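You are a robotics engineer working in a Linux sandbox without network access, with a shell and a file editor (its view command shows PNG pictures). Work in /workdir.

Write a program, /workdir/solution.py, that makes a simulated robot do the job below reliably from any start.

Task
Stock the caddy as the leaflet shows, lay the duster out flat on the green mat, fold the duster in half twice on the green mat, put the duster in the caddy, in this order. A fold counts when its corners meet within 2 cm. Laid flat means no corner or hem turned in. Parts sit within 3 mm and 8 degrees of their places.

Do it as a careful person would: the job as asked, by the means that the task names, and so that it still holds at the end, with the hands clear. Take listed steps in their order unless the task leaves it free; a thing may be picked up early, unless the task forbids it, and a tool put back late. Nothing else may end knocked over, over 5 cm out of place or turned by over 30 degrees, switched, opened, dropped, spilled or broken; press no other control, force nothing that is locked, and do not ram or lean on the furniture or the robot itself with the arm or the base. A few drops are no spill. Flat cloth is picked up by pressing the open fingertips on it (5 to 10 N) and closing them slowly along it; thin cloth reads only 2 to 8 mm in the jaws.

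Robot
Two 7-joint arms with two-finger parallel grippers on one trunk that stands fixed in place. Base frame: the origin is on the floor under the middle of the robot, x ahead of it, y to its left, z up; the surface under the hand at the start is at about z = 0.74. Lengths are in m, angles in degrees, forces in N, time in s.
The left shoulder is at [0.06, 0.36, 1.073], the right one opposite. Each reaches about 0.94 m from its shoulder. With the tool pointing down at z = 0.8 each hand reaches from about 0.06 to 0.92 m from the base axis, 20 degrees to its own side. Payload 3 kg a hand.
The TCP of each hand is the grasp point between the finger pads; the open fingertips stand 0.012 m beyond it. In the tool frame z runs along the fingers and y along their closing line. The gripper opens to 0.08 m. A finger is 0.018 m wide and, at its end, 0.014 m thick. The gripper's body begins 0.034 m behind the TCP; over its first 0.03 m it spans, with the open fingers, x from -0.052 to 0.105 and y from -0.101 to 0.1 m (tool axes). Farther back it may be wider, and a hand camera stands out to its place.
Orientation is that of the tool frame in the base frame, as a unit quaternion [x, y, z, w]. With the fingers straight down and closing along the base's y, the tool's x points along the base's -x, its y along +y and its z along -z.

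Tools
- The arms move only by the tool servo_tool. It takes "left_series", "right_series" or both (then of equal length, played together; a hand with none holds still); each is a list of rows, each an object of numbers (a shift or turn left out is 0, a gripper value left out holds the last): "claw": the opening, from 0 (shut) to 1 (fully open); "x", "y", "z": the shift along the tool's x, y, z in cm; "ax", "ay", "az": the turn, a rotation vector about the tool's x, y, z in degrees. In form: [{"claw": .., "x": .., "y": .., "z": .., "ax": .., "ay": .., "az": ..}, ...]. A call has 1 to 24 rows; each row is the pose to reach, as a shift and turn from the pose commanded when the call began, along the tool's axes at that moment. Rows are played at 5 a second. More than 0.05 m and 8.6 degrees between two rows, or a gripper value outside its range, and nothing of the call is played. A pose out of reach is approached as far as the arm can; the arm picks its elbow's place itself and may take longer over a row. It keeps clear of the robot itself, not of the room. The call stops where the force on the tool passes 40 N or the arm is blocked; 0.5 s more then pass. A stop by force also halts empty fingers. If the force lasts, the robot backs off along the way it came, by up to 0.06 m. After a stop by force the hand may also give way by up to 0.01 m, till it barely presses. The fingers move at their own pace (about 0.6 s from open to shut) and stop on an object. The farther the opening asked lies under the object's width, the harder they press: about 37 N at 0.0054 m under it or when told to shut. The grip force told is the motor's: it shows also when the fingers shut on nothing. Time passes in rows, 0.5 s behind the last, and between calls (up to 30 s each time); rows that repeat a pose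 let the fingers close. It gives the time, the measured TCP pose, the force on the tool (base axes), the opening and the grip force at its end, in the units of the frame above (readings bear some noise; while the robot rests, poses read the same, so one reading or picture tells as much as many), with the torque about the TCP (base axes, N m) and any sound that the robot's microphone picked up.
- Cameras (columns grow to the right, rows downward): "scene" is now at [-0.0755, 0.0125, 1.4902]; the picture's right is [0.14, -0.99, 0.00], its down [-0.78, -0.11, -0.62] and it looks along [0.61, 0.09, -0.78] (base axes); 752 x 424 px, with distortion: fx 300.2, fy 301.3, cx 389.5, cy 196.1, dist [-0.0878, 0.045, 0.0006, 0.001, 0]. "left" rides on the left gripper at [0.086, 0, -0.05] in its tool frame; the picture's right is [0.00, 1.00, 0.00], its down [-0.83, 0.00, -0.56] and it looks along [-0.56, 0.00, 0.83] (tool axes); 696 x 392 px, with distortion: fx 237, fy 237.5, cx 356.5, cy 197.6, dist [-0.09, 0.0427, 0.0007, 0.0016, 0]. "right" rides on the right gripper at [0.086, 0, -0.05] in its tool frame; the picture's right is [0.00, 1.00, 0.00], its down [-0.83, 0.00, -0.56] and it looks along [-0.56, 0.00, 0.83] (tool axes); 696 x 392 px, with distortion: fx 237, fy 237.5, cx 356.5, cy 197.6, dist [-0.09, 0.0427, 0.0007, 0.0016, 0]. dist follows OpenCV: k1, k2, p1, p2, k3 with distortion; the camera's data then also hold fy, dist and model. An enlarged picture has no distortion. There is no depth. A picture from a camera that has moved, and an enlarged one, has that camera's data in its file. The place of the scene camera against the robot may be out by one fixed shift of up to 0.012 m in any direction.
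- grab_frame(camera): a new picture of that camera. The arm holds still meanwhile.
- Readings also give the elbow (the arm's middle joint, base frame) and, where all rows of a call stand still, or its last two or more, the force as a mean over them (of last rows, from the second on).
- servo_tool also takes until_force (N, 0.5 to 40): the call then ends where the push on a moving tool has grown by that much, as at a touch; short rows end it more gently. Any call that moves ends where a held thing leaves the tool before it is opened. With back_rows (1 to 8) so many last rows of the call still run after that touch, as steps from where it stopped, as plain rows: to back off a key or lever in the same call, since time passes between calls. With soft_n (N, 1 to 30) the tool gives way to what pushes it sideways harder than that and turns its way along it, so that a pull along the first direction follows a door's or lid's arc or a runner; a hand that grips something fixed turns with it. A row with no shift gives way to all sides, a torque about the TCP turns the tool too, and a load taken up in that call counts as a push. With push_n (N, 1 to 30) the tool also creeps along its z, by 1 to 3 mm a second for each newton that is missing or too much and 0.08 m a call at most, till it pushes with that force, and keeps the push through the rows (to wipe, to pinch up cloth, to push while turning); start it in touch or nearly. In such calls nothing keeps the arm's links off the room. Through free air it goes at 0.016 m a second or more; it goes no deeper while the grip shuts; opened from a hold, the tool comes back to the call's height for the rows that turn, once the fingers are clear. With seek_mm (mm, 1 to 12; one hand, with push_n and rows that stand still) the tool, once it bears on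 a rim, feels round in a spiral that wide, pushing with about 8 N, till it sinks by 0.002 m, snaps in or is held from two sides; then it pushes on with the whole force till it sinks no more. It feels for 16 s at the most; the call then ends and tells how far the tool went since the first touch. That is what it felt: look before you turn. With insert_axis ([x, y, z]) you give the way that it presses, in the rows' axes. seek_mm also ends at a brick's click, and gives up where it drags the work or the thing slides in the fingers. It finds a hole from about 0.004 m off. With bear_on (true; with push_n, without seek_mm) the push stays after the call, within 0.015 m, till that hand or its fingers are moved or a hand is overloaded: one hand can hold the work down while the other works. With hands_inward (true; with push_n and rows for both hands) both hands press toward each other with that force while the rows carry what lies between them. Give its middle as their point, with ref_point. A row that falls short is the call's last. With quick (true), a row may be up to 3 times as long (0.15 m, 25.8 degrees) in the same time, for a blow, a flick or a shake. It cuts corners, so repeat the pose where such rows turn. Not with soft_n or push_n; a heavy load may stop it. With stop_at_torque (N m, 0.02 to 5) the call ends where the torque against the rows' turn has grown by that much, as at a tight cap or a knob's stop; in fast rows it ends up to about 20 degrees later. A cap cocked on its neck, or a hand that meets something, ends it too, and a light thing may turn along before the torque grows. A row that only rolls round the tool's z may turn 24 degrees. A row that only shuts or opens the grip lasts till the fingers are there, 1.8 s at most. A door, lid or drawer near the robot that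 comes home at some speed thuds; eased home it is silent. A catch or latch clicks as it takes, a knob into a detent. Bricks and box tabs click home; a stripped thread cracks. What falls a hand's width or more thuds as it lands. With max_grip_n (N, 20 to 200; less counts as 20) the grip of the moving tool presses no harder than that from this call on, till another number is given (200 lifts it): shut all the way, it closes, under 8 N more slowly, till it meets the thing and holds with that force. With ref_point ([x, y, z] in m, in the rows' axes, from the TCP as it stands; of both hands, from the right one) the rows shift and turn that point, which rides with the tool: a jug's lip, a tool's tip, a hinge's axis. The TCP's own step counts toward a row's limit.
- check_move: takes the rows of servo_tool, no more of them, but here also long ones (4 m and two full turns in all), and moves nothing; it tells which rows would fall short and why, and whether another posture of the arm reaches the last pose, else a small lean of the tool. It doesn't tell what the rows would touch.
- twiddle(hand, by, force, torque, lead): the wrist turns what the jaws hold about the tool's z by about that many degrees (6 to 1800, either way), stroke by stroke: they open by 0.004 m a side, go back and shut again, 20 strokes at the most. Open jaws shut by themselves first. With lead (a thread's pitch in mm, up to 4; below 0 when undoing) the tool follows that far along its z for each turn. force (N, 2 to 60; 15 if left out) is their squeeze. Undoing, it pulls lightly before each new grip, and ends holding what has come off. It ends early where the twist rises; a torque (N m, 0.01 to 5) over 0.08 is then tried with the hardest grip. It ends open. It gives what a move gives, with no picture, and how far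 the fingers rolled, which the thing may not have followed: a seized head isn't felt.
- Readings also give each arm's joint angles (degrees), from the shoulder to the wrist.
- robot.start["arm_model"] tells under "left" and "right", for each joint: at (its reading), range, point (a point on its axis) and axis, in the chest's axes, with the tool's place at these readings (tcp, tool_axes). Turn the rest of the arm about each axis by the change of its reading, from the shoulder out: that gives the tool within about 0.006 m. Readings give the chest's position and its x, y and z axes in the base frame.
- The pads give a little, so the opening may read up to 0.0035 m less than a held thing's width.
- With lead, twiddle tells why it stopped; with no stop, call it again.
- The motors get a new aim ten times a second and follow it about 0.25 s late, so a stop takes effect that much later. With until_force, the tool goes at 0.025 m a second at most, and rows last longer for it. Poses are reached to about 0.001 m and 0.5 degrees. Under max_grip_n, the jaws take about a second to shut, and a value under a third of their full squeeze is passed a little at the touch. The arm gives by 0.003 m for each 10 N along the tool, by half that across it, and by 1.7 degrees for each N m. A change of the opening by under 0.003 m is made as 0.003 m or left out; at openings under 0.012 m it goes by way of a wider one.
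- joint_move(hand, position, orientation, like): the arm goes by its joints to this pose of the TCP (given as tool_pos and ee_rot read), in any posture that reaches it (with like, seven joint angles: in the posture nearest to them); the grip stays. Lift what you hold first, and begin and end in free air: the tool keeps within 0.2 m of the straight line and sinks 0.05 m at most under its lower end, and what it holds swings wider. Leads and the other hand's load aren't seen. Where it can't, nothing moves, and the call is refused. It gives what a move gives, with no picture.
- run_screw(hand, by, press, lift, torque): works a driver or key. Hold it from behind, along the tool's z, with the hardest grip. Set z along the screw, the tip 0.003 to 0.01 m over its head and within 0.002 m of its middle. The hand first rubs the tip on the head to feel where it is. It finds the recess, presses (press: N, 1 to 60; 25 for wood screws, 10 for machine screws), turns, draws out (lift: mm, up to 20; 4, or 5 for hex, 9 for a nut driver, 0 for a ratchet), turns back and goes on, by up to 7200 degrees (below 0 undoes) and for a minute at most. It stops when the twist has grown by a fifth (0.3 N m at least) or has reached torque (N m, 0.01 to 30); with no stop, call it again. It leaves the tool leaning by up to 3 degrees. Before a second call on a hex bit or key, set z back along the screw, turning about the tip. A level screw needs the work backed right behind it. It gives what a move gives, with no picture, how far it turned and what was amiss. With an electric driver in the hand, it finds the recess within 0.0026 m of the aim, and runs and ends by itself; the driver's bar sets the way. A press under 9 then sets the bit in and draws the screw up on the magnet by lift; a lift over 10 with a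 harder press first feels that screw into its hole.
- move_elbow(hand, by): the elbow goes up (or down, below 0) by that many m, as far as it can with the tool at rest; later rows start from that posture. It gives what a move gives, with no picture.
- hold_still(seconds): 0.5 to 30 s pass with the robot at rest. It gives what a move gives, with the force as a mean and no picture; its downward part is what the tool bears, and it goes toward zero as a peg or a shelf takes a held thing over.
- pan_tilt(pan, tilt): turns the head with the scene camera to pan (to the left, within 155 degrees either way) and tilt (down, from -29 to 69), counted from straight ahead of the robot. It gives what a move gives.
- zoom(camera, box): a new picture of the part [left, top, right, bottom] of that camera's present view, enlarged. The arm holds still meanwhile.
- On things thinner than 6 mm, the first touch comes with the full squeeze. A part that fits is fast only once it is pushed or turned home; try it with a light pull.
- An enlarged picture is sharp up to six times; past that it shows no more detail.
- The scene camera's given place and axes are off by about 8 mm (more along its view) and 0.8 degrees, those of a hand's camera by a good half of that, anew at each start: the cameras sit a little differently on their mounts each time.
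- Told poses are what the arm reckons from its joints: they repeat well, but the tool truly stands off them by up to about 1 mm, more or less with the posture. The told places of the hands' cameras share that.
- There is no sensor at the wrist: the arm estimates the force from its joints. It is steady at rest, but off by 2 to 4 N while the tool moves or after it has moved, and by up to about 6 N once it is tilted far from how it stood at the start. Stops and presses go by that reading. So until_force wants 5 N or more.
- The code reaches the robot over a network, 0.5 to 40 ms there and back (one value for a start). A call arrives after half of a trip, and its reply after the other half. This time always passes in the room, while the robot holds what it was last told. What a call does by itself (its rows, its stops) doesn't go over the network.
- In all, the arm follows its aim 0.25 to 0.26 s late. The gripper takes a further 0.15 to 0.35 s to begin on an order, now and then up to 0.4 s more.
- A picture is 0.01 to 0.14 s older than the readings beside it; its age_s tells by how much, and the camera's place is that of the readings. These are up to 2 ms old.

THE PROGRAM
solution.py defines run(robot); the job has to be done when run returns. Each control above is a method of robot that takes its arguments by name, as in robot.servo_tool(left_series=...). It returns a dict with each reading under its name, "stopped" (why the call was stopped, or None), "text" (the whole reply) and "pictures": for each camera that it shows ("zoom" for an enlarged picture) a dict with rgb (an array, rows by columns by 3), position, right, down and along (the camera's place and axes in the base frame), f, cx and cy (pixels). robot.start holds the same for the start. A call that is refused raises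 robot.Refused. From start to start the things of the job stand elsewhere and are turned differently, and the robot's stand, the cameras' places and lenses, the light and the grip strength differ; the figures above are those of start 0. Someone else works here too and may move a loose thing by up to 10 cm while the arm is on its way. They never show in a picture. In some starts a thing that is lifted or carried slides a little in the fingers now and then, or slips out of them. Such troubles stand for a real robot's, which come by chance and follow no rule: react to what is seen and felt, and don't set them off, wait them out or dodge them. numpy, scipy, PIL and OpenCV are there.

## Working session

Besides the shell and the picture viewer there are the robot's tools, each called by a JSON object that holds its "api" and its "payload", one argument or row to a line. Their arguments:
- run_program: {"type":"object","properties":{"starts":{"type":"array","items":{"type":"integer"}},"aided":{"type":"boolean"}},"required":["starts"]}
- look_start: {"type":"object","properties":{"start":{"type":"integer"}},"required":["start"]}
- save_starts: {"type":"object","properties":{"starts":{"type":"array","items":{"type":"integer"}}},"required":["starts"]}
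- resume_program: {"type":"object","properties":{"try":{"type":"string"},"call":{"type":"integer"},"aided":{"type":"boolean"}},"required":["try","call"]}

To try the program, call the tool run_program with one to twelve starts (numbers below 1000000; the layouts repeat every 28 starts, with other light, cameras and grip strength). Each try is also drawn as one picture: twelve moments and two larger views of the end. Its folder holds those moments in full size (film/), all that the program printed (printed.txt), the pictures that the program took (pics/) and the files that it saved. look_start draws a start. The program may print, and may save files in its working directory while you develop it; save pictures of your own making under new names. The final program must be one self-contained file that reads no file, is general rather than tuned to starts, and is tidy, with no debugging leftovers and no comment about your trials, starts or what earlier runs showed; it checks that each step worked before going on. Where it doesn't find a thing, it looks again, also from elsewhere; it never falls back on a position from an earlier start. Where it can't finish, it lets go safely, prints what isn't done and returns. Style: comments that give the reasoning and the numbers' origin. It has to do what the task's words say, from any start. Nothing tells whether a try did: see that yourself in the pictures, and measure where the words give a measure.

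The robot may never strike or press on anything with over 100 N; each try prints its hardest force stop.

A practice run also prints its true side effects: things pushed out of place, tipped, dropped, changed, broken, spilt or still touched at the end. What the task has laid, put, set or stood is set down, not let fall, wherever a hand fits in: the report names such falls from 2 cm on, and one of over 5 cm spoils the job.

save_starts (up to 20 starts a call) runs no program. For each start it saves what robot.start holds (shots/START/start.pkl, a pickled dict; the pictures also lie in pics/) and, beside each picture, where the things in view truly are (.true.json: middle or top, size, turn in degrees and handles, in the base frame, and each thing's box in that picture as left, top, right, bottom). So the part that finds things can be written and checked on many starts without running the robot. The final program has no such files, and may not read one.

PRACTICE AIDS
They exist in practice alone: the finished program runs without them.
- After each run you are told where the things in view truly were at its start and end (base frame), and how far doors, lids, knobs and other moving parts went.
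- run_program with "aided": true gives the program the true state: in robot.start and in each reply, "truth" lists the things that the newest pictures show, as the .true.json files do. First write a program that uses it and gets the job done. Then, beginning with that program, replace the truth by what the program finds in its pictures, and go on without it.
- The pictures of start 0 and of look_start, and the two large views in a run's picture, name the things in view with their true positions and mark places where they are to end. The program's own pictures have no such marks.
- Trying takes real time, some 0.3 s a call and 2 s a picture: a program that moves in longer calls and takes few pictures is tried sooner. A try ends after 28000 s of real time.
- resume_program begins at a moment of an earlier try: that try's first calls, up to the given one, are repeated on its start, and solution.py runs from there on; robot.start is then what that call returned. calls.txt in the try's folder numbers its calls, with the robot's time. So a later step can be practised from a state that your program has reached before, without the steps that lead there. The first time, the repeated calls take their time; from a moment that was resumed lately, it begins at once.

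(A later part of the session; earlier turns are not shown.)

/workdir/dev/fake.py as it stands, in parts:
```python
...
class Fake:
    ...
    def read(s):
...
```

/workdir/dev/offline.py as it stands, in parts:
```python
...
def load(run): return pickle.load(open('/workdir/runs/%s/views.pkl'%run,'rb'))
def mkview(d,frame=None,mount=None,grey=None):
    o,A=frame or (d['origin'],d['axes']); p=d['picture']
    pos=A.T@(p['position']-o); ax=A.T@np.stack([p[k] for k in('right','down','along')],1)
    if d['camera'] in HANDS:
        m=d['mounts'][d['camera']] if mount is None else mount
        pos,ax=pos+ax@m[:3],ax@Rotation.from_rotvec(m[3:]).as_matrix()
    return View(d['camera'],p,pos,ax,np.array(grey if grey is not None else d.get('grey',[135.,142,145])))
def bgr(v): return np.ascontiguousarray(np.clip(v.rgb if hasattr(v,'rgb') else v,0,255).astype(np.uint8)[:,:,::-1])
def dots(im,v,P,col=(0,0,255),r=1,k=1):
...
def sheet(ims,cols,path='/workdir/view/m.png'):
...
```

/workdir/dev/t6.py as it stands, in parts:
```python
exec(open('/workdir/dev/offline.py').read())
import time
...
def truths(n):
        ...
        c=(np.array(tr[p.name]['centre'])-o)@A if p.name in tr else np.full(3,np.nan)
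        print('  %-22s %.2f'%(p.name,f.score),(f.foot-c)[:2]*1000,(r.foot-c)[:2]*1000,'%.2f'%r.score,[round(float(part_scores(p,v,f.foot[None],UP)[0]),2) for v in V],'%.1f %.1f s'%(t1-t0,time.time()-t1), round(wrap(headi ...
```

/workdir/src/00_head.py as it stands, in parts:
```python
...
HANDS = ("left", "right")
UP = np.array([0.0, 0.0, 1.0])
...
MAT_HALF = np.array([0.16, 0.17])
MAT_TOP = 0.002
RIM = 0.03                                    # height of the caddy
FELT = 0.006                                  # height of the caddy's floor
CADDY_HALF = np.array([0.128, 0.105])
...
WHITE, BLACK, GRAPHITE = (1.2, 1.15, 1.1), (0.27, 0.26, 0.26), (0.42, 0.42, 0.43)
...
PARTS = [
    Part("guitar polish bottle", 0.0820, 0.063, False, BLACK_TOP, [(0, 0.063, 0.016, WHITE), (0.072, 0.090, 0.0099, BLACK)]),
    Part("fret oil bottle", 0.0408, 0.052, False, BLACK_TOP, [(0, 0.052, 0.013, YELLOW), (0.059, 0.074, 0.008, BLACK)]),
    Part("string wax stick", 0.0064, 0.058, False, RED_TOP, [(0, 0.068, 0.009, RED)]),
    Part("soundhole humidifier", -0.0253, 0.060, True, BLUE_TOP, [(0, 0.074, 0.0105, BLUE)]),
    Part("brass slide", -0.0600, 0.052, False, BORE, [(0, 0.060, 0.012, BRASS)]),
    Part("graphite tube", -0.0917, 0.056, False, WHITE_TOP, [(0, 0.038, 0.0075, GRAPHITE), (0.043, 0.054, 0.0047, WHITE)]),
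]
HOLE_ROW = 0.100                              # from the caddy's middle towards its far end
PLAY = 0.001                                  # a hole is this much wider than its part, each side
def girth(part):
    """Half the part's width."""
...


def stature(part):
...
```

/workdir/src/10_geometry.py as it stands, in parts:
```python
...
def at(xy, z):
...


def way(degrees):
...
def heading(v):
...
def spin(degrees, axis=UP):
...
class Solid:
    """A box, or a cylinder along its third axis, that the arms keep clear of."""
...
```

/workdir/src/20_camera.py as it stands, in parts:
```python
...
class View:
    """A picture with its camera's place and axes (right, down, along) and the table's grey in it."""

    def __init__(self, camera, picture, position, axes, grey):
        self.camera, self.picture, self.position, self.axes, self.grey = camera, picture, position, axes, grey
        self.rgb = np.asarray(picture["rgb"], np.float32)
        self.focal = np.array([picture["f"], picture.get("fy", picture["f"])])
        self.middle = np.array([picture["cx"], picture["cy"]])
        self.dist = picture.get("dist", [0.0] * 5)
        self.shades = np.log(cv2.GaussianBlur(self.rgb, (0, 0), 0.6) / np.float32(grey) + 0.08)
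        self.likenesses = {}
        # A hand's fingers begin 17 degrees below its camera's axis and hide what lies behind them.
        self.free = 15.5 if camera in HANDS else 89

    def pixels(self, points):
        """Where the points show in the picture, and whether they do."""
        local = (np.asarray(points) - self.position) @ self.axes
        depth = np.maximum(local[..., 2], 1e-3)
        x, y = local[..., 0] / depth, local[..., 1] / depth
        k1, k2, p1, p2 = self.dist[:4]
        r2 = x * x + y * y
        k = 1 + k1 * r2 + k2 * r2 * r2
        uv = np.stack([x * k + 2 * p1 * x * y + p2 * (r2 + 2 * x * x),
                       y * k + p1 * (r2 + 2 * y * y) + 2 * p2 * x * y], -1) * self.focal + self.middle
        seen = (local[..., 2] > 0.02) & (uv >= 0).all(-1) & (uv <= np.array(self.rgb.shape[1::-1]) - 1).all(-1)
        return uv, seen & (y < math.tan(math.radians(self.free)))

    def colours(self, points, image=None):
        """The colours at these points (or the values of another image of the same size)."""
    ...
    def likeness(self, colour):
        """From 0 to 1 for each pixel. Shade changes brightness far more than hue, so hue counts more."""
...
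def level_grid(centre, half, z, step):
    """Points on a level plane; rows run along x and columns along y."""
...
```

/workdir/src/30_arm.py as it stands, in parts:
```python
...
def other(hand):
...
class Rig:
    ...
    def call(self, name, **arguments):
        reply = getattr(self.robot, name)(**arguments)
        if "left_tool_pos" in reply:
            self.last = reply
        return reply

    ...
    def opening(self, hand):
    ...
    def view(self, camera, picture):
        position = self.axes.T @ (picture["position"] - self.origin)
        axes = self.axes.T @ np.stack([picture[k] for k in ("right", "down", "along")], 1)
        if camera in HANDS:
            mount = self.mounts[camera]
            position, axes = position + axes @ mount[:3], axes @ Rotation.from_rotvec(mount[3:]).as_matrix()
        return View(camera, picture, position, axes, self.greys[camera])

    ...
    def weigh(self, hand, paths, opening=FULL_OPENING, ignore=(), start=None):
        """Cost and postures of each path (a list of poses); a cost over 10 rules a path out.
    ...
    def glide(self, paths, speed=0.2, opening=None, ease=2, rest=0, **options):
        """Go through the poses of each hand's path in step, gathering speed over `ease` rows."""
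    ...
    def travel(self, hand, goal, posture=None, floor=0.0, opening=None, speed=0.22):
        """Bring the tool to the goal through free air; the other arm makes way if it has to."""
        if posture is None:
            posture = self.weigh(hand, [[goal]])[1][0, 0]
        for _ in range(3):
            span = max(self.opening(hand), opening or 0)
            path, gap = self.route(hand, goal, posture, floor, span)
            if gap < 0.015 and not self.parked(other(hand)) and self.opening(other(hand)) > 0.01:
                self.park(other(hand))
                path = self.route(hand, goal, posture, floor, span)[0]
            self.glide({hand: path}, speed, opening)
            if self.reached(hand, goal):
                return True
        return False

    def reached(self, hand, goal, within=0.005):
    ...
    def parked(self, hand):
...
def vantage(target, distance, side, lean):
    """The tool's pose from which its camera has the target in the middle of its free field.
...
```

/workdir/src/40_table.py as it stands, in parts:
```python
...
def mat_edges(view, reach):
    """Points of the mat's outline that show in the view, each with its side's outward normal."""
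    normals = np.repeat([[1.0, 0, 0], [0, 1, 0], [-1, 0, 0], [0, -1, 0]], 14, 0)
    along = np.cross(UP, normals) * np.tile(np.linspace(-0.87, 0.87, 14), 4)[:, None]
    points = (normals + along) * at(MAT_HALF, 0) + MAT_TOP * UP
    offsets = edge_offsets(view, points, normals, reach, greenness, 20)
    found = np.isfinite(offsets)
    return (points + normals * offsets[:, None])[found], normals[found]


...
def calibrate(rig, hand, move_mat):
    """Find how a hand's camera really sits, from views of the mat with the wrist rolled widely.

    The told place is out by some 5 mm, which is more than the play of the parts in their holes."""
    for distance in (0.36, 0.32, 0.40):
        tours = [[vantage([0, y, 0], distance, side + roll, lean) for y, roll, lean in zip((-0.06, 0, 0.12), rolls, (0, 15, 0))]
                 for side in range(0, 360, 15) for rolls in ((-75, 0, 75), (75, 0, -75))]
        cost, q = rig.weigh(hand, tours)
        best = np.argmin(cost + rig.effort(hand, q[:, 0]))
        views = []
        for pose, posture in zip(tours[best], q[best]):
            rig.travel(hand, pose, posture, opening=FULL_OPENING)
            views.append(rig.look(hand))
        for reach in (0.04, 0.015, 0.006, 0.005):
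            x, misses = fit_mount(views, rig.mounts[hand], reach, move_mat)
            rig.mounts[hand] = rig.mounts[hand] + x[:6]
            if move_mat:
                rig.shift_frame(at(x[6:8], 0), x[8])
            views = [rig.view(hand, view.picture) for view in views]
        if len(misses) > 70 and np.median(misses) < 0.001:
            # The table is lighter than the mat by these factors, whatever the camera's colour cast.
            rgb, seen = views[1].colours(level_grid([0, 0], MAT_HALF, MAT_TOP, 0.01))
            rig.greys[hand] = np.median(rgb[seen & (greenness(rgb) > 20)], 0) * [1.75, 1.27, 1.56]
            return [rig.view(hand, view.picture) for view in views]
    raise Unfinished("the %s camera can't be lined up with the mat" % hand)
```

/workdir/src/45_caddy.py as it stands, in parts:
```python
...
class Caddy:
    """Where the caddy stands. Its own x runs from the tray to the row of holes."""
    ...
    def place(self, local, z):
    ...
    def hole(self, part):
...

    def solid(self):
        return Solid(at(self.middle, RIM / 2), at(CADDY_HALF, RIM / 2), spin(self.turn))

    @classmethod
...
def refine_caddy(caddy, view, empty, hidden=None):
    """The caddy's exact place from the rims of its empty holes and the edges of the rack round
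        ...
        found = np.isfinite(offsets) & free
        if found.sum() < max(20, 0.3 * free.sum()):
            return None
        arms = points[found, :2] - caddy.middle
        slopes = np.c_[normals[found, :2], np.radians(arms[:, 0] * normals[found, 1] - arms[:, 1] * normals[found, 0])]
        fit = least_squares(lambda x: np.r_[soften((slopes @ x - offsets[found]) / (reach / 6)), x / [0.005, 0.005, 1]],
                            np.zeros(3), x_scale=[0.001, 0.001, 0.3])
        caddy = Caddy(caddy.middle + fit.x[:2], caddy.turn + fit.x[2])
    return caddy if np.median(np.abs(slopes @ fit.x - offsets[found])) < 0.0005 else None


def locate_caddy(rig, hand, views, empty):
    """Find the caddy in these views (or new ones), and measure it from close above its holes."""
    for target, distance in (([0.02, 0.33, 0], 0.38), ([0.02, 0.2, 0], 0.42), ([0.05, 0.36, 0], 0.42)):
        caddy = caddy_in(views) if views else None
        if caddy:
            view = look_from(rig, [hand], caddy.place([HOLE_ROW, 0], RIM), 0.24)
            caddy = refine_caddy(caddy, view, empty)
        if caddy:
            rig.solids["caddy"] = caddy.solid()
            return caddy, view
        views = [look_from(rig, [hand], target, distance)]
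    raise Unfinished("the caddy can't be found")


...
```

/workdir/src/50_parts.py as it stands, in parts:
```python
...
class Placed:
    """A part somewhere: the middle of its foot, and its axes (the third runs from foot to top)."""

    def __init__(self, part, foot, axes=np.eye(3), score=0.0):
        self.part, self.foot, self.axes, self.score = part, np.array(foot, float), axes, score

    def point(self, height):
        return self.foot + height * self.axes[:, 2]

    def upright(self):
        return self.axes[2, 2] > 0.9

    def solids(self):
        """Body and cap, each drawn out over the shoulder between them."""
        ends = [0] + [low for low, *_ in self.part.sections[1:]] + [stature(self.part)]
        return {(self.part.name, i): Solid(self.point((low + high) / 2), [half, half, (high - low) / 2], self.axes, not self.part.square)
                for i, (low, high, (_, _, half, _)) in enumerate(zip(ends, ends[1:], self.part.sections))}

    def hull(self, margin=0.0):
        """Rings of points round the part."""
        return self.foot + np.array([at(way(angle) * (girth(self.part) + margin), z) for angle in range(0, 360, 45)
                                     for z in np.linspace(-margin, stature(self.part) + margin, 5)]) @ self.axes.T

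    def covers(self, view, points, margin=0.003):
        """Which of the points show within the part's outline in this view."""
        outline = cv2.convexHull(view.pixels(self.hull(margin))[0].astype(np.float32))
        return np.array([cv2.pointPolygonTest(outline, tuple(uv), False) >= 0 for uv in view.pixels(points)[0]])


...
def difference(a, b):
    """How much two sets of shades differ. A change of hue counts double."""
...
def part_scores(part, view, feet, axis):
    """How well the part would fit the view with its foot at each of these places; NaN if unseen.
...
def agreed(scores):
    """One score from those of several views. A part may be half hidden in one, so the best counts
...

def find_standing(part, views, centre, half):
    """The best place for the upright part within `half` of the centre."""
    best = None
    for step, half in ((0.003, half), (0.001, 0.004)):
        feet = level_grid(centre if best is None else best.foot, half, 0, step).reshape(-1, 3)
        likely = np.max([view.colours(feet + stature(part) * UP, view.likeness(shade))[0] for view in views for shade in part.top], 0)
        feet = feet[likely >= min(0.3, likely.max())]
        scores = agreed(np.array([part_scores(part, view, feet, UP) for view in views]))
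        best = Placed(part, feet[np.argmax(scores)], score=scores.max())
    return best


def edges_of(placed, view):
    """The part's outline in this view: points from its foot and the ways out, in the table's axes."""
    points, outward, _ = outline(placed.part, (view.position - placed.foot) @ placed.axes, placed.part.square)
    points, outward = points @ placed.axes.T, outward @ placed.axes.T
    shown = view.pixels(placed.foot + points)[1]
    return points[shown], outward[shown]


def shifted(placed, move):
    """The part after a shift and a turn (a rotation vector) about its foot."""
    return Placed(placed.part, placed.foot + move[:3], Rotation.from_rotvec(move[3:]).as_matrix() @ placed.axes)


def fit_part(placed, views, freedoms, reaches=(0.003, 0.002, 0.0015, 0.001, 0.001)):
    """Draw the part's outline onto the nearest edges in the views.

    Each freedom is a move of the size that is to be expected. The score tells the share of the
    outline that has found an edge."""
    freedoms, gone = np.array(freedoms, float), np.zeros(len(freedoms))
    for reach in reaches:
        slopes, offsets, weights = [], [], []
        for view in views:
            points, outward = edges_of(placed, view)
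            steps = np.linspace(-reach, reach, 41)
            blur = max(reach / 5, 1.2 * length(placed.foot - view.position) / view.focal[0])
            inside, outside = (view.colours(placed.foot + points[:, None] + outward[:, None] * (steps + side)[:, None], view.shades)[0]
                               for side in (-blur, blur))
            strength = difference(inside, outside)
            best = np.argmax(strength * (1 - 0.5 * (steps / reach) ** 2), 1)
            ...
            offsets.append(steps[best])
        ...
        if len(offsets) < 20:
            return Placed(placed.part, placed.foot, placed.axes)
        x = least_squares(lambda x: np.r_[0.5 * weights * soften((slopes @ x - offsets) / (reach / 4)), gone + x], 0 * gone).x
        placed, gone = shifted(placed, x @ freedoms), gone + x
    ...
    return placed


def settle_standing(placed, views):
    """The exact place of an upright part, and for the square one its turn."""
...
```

```bash
cd /workdir && python3 - <<'EOF'
p='src/00_head.py'; s=open(p).read()
s=s.replace("(0.072, 0.090, 0.0099, BLACK)","(0.0713, 0.090, 0.0098, BLACK)").replace("(0.059, 0.074, 0.008, BLACK)","(0.0584, 0.074, 0.008, BLACK)").replace("(0.043, 0.054, 0.0047, WHITE)","(0.0426, 0.054, 0.0047, WHITE)")
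open(p,'w').write(s)

p='src/20_camera.py'; s=open(p).read()
s=s.replace('''    def __init__(self, camera, picture, position, axes, grey):''','''    def __init__(self, camera, picture, position, axes, grey, opening):''')
s=s.replace('''        # A hand's fingers begin 17 degrees below its camera's axis and hide what lies behind them.
        self.free = 15.5 if camera in HANDS else 89
''','''        self.opening = opening
''')
s=s.replace('''        return uv, seen & (y < math.tan(math.radians(self.free)))''','''        if self.camera in HANDS:
            # The fingers, 0.105 from the camera, begin 17 degrees below its axis, and the body at 37.
            seen &= y < np.where(np.abs(x) < self.opening / 2 / 0.105, math.tan(math.radians(36)), math.tan(math.radians(15.5)))
        return uv, seen''')
open(p,'w').write(s)

p='src/30_arm.py'; s=open(p).read()
s=s.replace("return View(camera, picture, position, axes, self.greys[camera])","return View(camera, picture, position, axes, self.greys[camera], self.opening(camera) if camera in HANDS else 0)")
s=s.replace('''            self.glide({hand: path}, speed, opening)
            if self.reached(hand, goal):
                return True
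''','''            if "left the tool" in (self.glide({hand: path}, speed, opening) or ""):
                return False
            if self.reached(hand, goal):
                return True
''')
s=s.replace("if gap < 0.015 and not self.parked(other(hand)) and self.opening(other(hand)) > 0.01:","if gap < 0.015 and not self.parked(other(hand)) and not len(self.loads[other(hand)]):")
open(p,'w').write(s)

p='src/40_table.py'; s=open(p).read()
a=s.index("    for distance in (0.36, 0.32, 0.40):"); b=s.index("        cost, q = rig.weigh(hand, tours)")
s=s[:a]+'''    for far in (0.36, 0.32, 0.40):
        # Far views tell the camera's turn; near ones, of one corner from both sides, tell its shift.
        tours = [[vantage([0, -0.06, 0], far, side - roll, 0), vantage(corner, 0.18, side - roll, 0), vantage([0, 0, 0], far, side, 15),
                  vantage(corner, 0.18, side + roll, 0), vantage([0, 0.12, 0], far, side + roll, 0)]
                 for side in range(0, 360, 20) for roll in (-75, 75) for corner in ([-0.13, -0.14, 0], [0.13, 0.14, 0], [-0.13, 0.14, 0])]
'''+s[b:]
s=s.replace("np.tile(np.linspace(-0.87, 0.87, 14), 4)","np.tile(np.linspace(-0.92, 0.92, 20), 4)").replace("[0, -1, 0]], 14, 0)","[0, -1, 0]], 20, 0)")
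s=s.replace("len(misses) > 70","len(misses) > 110").replace("views[1].colours(level_grid([0, 0], MAT_HALF","views[2].colours(level_grid([0, 0], MAT_HALF")
open(p,'w').write(s)

p='src/45_caddy.py'; s=open(p).read()
s=s.replace('''    def solid(self):
        return Solid(at(self.middle, RIM / 2), at(CADDY_HALF, RIM / 2), spin(self.turn))
''','''    def solids(self):
        """The rack with the holes, and the tray's three other walls."""
        pieces = {"rack": ([HOLE_ROW, 0], [0.028, CADDY_HALF[1]]), "near wall": ([0.003 - CADDY_HALF[0], 0], [0.003, CADDY_HALF[1]]),
                  "left wall": ([0, CADDY_HALF[1] - 0.003], [CADDY_HALF[0], 0.003]),
                  "right wall": ([0, 0.003 - CADDY_HALF[1]], [CADDY_HALF[0], 0.003])}
        return {name: Solid(self.place(middle, RIM / 2), at(half, RIM / 2), spin(self.turn)) for name, (middle, half) in pieces.items()}

    def floor(self, points):
        """The height at which a thing would rest at each of these places."""
        xy = np.asarray(points)[..., :2]
        local = (xy - self.middle) @ spin(self.turn)[:2, :2]
        return np.select([(np.abs(local - self.TRAY_MIDDLE) < self.TRAY_HALF).all(-1), (np.abs(local) < CADDY_HALF).all(-1),
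                          (np.abs(xy) < MAT_HALF).all(-1)], [FELT, RIM, MAT_TOP], 0.0)
''')
s=s.replace('''            rig.solids["caddy"] = caddy.solid()
            return caddy, view''','''            return caddy''')
open(p,'w').write(s)

p='src/50_parts.py'; s=open(p).read()
a=s.index('def find_standing'); b=s.index('def edges_of')
s=s[:a]+s[b:]
s=s.replace('''    shown = view.pixels(placed.foot + points)[1]
''','''    shown = view.pixels(placed.foot + points)[1] & (points @ placed.axes[:, 2] >= placed.sunk - 0.001)
''')
s=s.replace('''    """A part somewhere: the middle of its foot, and its axes (the third runs from foot to top)."""

    def __init__(self, part, foot, axes=np.eye(3), score=0.0):
        self.part, self.foot, self.axes, self.score = part, np.array(foot, float), axes, score
''','''    """A part somewhere: the middle of its foot, its axes (the third runs from foot to top), and
    how deep it stands in a hole."""

    def __init__(self, part, foot, axes=np.eye(3), sunk=0.0):
        self.part, self.foot, self.axes, self.sunk = part, np.array(foot, float), axes, sunk
        self.score = 0.0
''')
s=s.replace("Rotation.from_rotvec(move[3:]).as_matrix() @ placed.axes)","Rotation.from_rotvec(move[3:]).as_matrix() @ placed.axes, placed.sunk)")
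s=s.replace("            return Placed(placed.part, placed.foot, placed.axes)\n","            return shifted(placed, np.zeros(6))\n")
a=s.index('def settle_standing')
s=s[:a]+'''def settle(placed, views):
    """The exact place of a part at rest, and for the square one its turn."""
    if placed.upright():
        freedoms = np.diag([0.005, 0.005, 0.0005, 0, 0, 0.3])[[0, 1, 2, 5] if placed.part.square else [0, 1, 2]]
        starts = [Placed(placed.part, placed.foot, spin(turn), placed.sunk) for turn in range(0, 90, 18 if placed.part.square else 90)]
        return max((fit_part(start, views, freedoms) for start in starts), key=lambda fitted: fitted.score)
    # A fallen part may rest with one end on something.
    across = np.cross(UP, placed.axes[:, 2])
    freedoms = np.r_[np.diag([0.005, 0.005, 0.002, 0, 0, 0.15])[[0, 1, 2, 5]], [np.r_[0, 0, 0, 0.06 * across]]]
    return fit_part(placed, views, freedoms, (0.005, 0.004, 0.003, 0.002, 0.0015, 0.001, 0.001))


def lying(direction):
    """The axes of a part that lies with its top towards this heading."""
    return spin(direction) @ spin(90, [0, 1, 0])


def find_part(part, views, caddy, centre, half, fallen=False):
    """The best place for the part, upright or fallen, within `half` of the centre.

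    The likeliest places by colour are each fitted to the edges. The score is the product of both
    measures: over 0.35 for the part itself, and under 0.25 for other things."""
    spots = level_grid(centre, half, 0, 0.003).reshape(-1, 3)
    spots[:, 2] = caddy.floor(spots)

    def showing(points, colours):
        likely = np.max([np.prod(view.colours(points, view.likeness(colour)), 0) for view in views for colour in colours], 0)
        return likely >= min(0.3, likely.max())

    if fallen:
        # Look for the section that stands out more from the table.
        low, high, _, colour = max(part.sections, key=lambda section: difference(np.log(section[3]), 0))
        spots = spots + girth(part) * UP
        spots = spots[showing(spots + girth(part) * 0.7 * UP, [colour])]
        spots = spots[::1 + len(spots) // 2500]
        turns = np.array([lying(direction) for direction in range(0, 360, 12)])
        feet = (spots[:, None] - turns[:, :, 2] * (low + high) / 2).reshape(-1, 3)
        axes = np.tile(turns, (len(spots), 1, 1))
    else:
        holes = np.array([at(caddy.hole(host), FELT) for host in PARTS if girth(host) >= girth(part)])
        feet = np.r_[spots, holes[(np.abs(holes[:, :2] - centre[:2]) <= half).all(1)]]
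        feet = feet[showing(feet + stature(part) * UP, part.top)]
        axes = np.tile(np.eye(3), (len(feet), 1, 1))
    scores = agreed(np.array([part_scores(part, view, feet, axes[:, :, 2]) for view in views]))
    found = []
    while len(found) < 4 and (not found or scores.max() > 0.2):
        i = np.argmax(scores)
        placed = settle(Placed(part, feet[i], axes[i], 0 if fallen else caddy.floor(feet[i]) - feet[i, 2]), views)
        placed.score *= scores[i]
        found.append(placed)
        scores[np.linalg.norm(feet - feet[i], axis=1) < 0.015] = 0
    return max(found, key=lambda placed: placed.score)


def find_in_hand(expected, view, R):
    """Where the part is between the fingers. The pads keep it in their plane, but it may have slid
    along them or swung round the closing line, which is the tool's y."""
    pivot = expected.point(expected.part.grip)
    swing = np.r_[np.cross(R[:, 1], expected.foot - pivot), R[:, 1]]
    down, forward = np.r_[-expected.axes[:, 2], 0, 0, 0], np.r_[np.cross(R[:, 1], expected.axes[:, 2]), 0, 0, 0]
    small = [np.r_[0.002 * R[:, 1], 0, 0, 0], np.r_[0.005 * np.cross(R[:, 0], expected.foot - pivot), 0.005 * R[:, 0]]]
    best = fit_part(expected, [view], small + [0.003 * forward, 0.0004 * down, 0.01 * swing])
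    if best.score > 0.85 and rims_fit(best, view):
        return best
    for slide, angle in itertools.product((0, 0.004, 0.008, 0.013, -0.004), (0, -5, 5, -11, 11, -18, 18)):
        turn = spin(angle, R[:, 1])
        start = Placed(expected.part, pivot + turn @ (expected.foot + slide * down[:3] - pivot), turn @ expected.axes)
        fitted = fit_part(start, [view], small + [0.003 * forward, 0.003 * down, 0.06 * swing])
        if fitted.score > best.score + 0.03:
            best = fitted
    return best
'''
s=s.replace(" and rims_fit(best, view)","")
open(p,'w').write(s)
p='dev/offline.py'; s=open(p).read()
s=s.replace("d.get('grey',[135.,142,145])))","d.get('grey',[135.,142,145])),d['last'].get(d['camera']+'_width',0))")
open(p,'w').write(s)
EOF
./mk.sh; cat > dev/t9.py <<'EOF'
exec(open('/workdir/dev/t6.py').read().split('for n in')[0])
for run in sys.argv[1:]:
    D=load(run); n=int(run.split('start')[1]); tr=truths(n)
    Z=[d for d in D if d['tag']=='survey' and 'dist' not in d['picture']][:3]; V=[mkview(d) for d in Z]; o,A=Z[0]['origin'],Z[0]['axes']
    for d in Z:
        for t in d['truth'] or []: tr[t['name']]=t
    print(run); cad=Caddy([0.01,0.306],0)
    for p in PARTS:
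        c=(np.array(tr[p.name]['centre'])-o)@A; c[2]=0
        t0=time.time(); f=find_part(p,V,cad,np.array([0.04,0.37]),np.array([0.24,0.19])); t1=time.time()
        class C2(Caddy):
            def floor(s,P): return np.where(np.linalg.norm(np.asarray(P)[...,:2]-c[:2],axis=-1)<0.025,1.0,Caddy.floor(s,P))
        g=find_part(p,V,C2([0.01,0.306],0),np.array([0.04,0.37]),np.array([0.24,0.19])); t2=time.time()
        l=find_part(p,V,cad,np.array([0.04,0.37]),np.array([0.24,0.19]),True)
        print('  %-22s %.2f false %.2f lying %.2f'%(p.name,f.score,g.score,l.score),(f.foot-c)[:2]*1000,g.foot*1000,l.foot*1000,'%.1f %.1f s'%(t1-t0,time.time()-t2))
EOF
python3 dev/t9.py 023_start0 023_start4 023_start14 023_start19
cat > dev/t12.py <<'EOF'
exec(open('/workdir/dev/offline.py').read())
import time
np.set_printoptions(precision=1,suppress=True,linewidth=200); ims=[]
for run in sys.argv[1:]:
    D=load(run)
    for k,p in enumerate(PARTS):
        d=[d for d in D if d['tag']=='held '+p.name and 'dist' not in d['picture']][-1]; v=mkview(d); h=d['camera']; o,A=d['origin'],d['axes']
        if v.opening<0.003: continue
        v.opening=0.08
        P=A.T@(d['last'][h+'_tool_pos']-o); R=A.T@Rotation.from_quat(d['last'][h+'_ee_rot']).as_matrix()
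        t=[t for t in d['truth'] if t['name']==p.name][0]; c=(np.array(t['centre'])-o)@A-stature(p)/2*UP
        e=Placed(p,P-p.grip*UP,spin(heading(R[:,0]))); t0=time.time(); f=find_in_hand(e,v,R)
        tc=[t for t in d['truth'] if t['name']=='caddy' and 'top' in t][0]; yaw=tc['yaw']-90-heading(A[:,0]); mid=((np.array(tc['top'])-o)@A)[:2]+0.025*way(yaw)
        cad=Caddy(mid,yaw); v.opening=0; r=refine_caddy(cad,v,PARTS[k:],lambda P:f.covers(v,P))
        print(run,'%-22s %.2f'%(p.name,f.score),(f.foot-e.foot)*1000,'tilt %.1f'%np.degrees(np.arccos(f.axes[2,2])),'err',(f.foot-c)*1000,'hole err',r and (r.hole(p)-cad.hole(p))[:2]*1000,'%.1fs'%(time.time()-t0))
        im=bgr(v); v.opening=0.08; dots(im,v,f.foot+edges_of(f,v)[0]); 
        if r: dots(im,v,[r.hole(q)+at(way(a)*(girth(q)+PLAY),0) for q in PARTS[k:] for a in range(0,360,20)],(0,255,0))
        ims.append(im[:,210:486].copy())
sheet(ims[:12],6)
EOF
python3 dev/t12.py 023_start0 023_start19 023_start14 023_start4
```

```text
023_start0
  guitar polish bottle   0.64 false 0.16 lying 0.20 [-1.2 -0. ] [239.9 377.3   0.2] [-73.4 471.8  24.1] 1.3 4.4 s
  fret oil bottle        0.72 false 0.06 lying 0.25 [0.1 0.8] [191.8 403.    0.4] [204.7 468.6  13.7] 0.7 1.4 s
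  string wax stick       0.68 false 0.10 lying 0.25 [-2.2 -0.5] [110.6 313.4   5.9] [-172.7  457.7    8.7] 0.7 0.9 s
  soundhole humidifier   0.99 false 0.13 lying 0.44 [-1.3  0.1] [ 88.9 459.7   0.5] [141.7 527.7   6.1] 1.9 1.2 s
  brass slide            0.40 false 0.25 lying 0.33 [-2.1 -0.8] [211.8 474.9   1.3] [-190.   513.2    9.7] 0.7 4.7 s
  graphite tube          0.78 false 0.21 lying 0.33 [-1.5  0.3] [159.3 398.2   0.2] [ 47.9 414.7   9.1] 1.5 4.4 s
023_start4
  guitar polish bottle   0.68 false 0.12 lying 0.26 [-0.   1.1] [262.5 394.7  -0.4] [-145.7  483.7   15.4] 1.4 6.2 s
  fret oil bottle        0.61 false 0.05 lying 0.19 [0.2 0.7] [-31.2 503.4   0.7] [-232.5  399.2   12.2] 0.8 2.4 s
  string wax stick       0.92 false 0.13 lying 0.33 [-0.   1.7] [-147.1  506.9   -0.6] [-170.1  530.4    9.6] 0.9 0.9 s
  soundhole humidifier   0.91 false 0.08 lying 0.21 [0.7 1. ] [151.2 319.2   0.3] [245.9 319.7   8.4] 2.0 1.2 s
  brass slide            0.51 false 0.31 lying 0.41 [-0.6  0.7] [ 47.4 474.4   0.8] [-116.6  353.9   11.5] 0.7 3.2 s
  graphite tube          0.80 false 0.10 lying 0.35 [-0.6  1.3] [-126.4  394.    -0.5] [-167.6  366.9    6. ] 1.4 4.7 s
023_start14
  guitar polish bottle   0.46 false 0.20 lying 0.25 [1.2 1.3] [243.3 397.8  -0.2] [266.6 290.9  18.9] 1.4 4.9 s
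  fret oil bottle        0.48 false 0.05 lying 0.16 [1.4 2.4] [272.6 208.1  -0. ] [ 35.8 465.1  14.7] 1.0 1.3 s
  string wax stick       0.91 false 0.11 lying 0.42 [2.  1.8] [184.2 485.    0.2] [208.8 517.5   4. ] 0.9 1.0 s
  soundhole humidifier   0.92 false 0.14 lying 0.36 [2.1 1.3] [197.9 425.8  -0.2] [265.  480.1   8.2] 2.1 1.3 s
  brass slide            0.41 false 0.32 lying 0.32 [1. 0.] [ 33.4 450.2   1.2] [-191.2  512.7   10.6] 0.7 3.1 s
  graphite tube          0.78 false 0.17 lying 0.25 [1.1 1.5] [175.3 453.2  -0. ] [160.7 412.1   6.8] 1.5 5.4 s
023_start19
  guitar polish bottle   0.51 false 0.18 lying 0.20 [ 0.  -0.3] [183.6 376.5   0.3] [-164.9  443.7   23.9] 1.3 6.8 s
  fret oil bottle        0.33 false 0.05 lying 0.15 [1.4 5.6] [130.  473.    0.6] [-39.3 416.2  13.6] 0.8 1.2 s
  string wax stick       0.72 false 0.09 lying 0.28 [0.2 0.8] [ 88.8 310.3  30.1] [-178.3  441.3    9. ] 0.6 0.8 s
  soundhole humidifier   0.85 false 0.08 lying 0.31 [0.2 1.3] [  7.9 435.    0. ] [ 41.9 516.4   9.4] 1.1 1.0 s
  brass slide            0.51 false 0.31 lying 0.50 [-0.3  0.7] [-35.8 455.3   1. ] [-160.   516.1   10.4] 0.7 4.7 s
  graphite tube          0.73 false 0.15 lying 0.32 [0.1 0.6] [227.  407.9   0.1] [249.6 357.4  10.9] 1.5 4.9 s
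023_start0 guitar polish bottle   0.86 [-1.  -0.   1.4] tilt 0.8 err [-1.  -0.1  0.8] hole err [-1.4 -0.6] 1.8s
023_start0 fret oil bottle        0.99 [-2.3 -2.1 -0.3] tilt 0.3 err [-2.7 -1.2  1.2] hole err [-2.6 -0.8] 0.1s
023_start0 string wax stick       0.97 [-2.1 -1.6  0.3] tilt 1.0 err [-2.7 -1.3  0.2] hole err [-2.7 -0. ] 0.1s
023_start0 soundhole humidifier   0.95 [-1.9 -0.8  0.3] tilt 0.3 err [-2.4 -1.6  1.3] hole err [-2.9 -1.5] 0.1s
023_start0 brass slide            0.89 [-1.5 -0.4  1.7] tilt 0.0 err [-1.9 -1.5  0. ] hole err [-3.2 -1.2] 1.5s
023_start0 graphite tube          0.91 [-2.7 -1.7  3.6] tilt 1.3 err [-2.2 -2.6  3.7] hole err [-2.6  0.3] 1.8s
023_start19 guitar polish bottle   0.81 [ 0.3 -0.3  1.4] tilt 0.4 err [0.3 0.3 0.8] hole err [0.5 0.2] 1.8s
023_start19 fret oil bottle        0.98 [ 0.6 -0.5  0.3] tilt 0.3 err [0.3 1.5 1.4] hole err [0.2 1.3] 0.1s
023_start19 string wax stick       0.91 [ 0.3 -0.3  0.4] tilt 0.9 err [ 0.   0.6 -0.4] hole err [0.3 1.6] 0.1s
023_start19 soundhole humidifier   1.00 [ 0.4 -1.2  0.2] tilt 0.2 err [0.4 1.1 0.4] hole err [0.  1.8] 0.1s
023_start19 brass slide            0.91 [2.6 2.2 4.2] tilt 6.9 err [2.9 3.3 3.3] hole err [-0.2  0.6] 1.6s
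023_start19 graphite tube          0.91 [-0.4 -1.2  5.6] tilt 3.3 err [ 0.1 -0.7  5. ] hole err [0.  2.5] 1.7s
023_start14 guitar polish bottle   0.86 [3.6 1.4 0.2] tilt 0.1 err [ 3.   1.6 -0.2] hole err [2.2 0.9] 0.1s
023_start14 fret oil bottle        0.93 [0.3 3.5 0.9] tilt 0.5 err [-0.1  3.5 -0.1] hole err [0.6 1.7] 0.1s
023_start14 string wax stick       1.00 [0.6 2.1 2.4] tilt 1.2 err [0.2 1.9 1.6] hole err [0.7 2.2] 1.7s
023_start14 soundhole humidifier   0.88 [-0.1  1.3  0.4] tilt 0.2 err [0.  2.  1.2] hole err [0.4 2.2] 0.1s
023_start14 graphite tube          0.87 [1.  1.7 3. ] tilt 2.8 err [1.3 2.4 3.1] hole err [-0.1  2.6] 1.9s
023_start4 guitar polish bottle   0.83 [1.3 1.5 0.6] tilt 1.3 err [ 1.4  1.8 -0.9] hole err [0.2 0.9] 1.7s
023_start4 fret oil bottle        0.98 [-0.8  0.7  0.7] tilt 0.3 err [ 0.8  2.1 -0.5] hole err [-0.2  1.4] 0.1s
023_start4 string wax stick       0.95 [-0.2  0.5  0.4] tilt 0.4 err [0.1 0.8 0. ] hole err [-0.4  1.5] 0.1s
023_start4 soundhole humidifier   1.00 [-0.1  0.6  0.5] tilt 0.4 err [-0.   0.7  0.1] hole err [-0.   2.3] 0.1s
023_start4 brass slide            0.87 [-0.3  0.1  0.4] tilt 0.1 err [0.3 0.8 0.3] hole err [0.2 2.1] 0.1s
```

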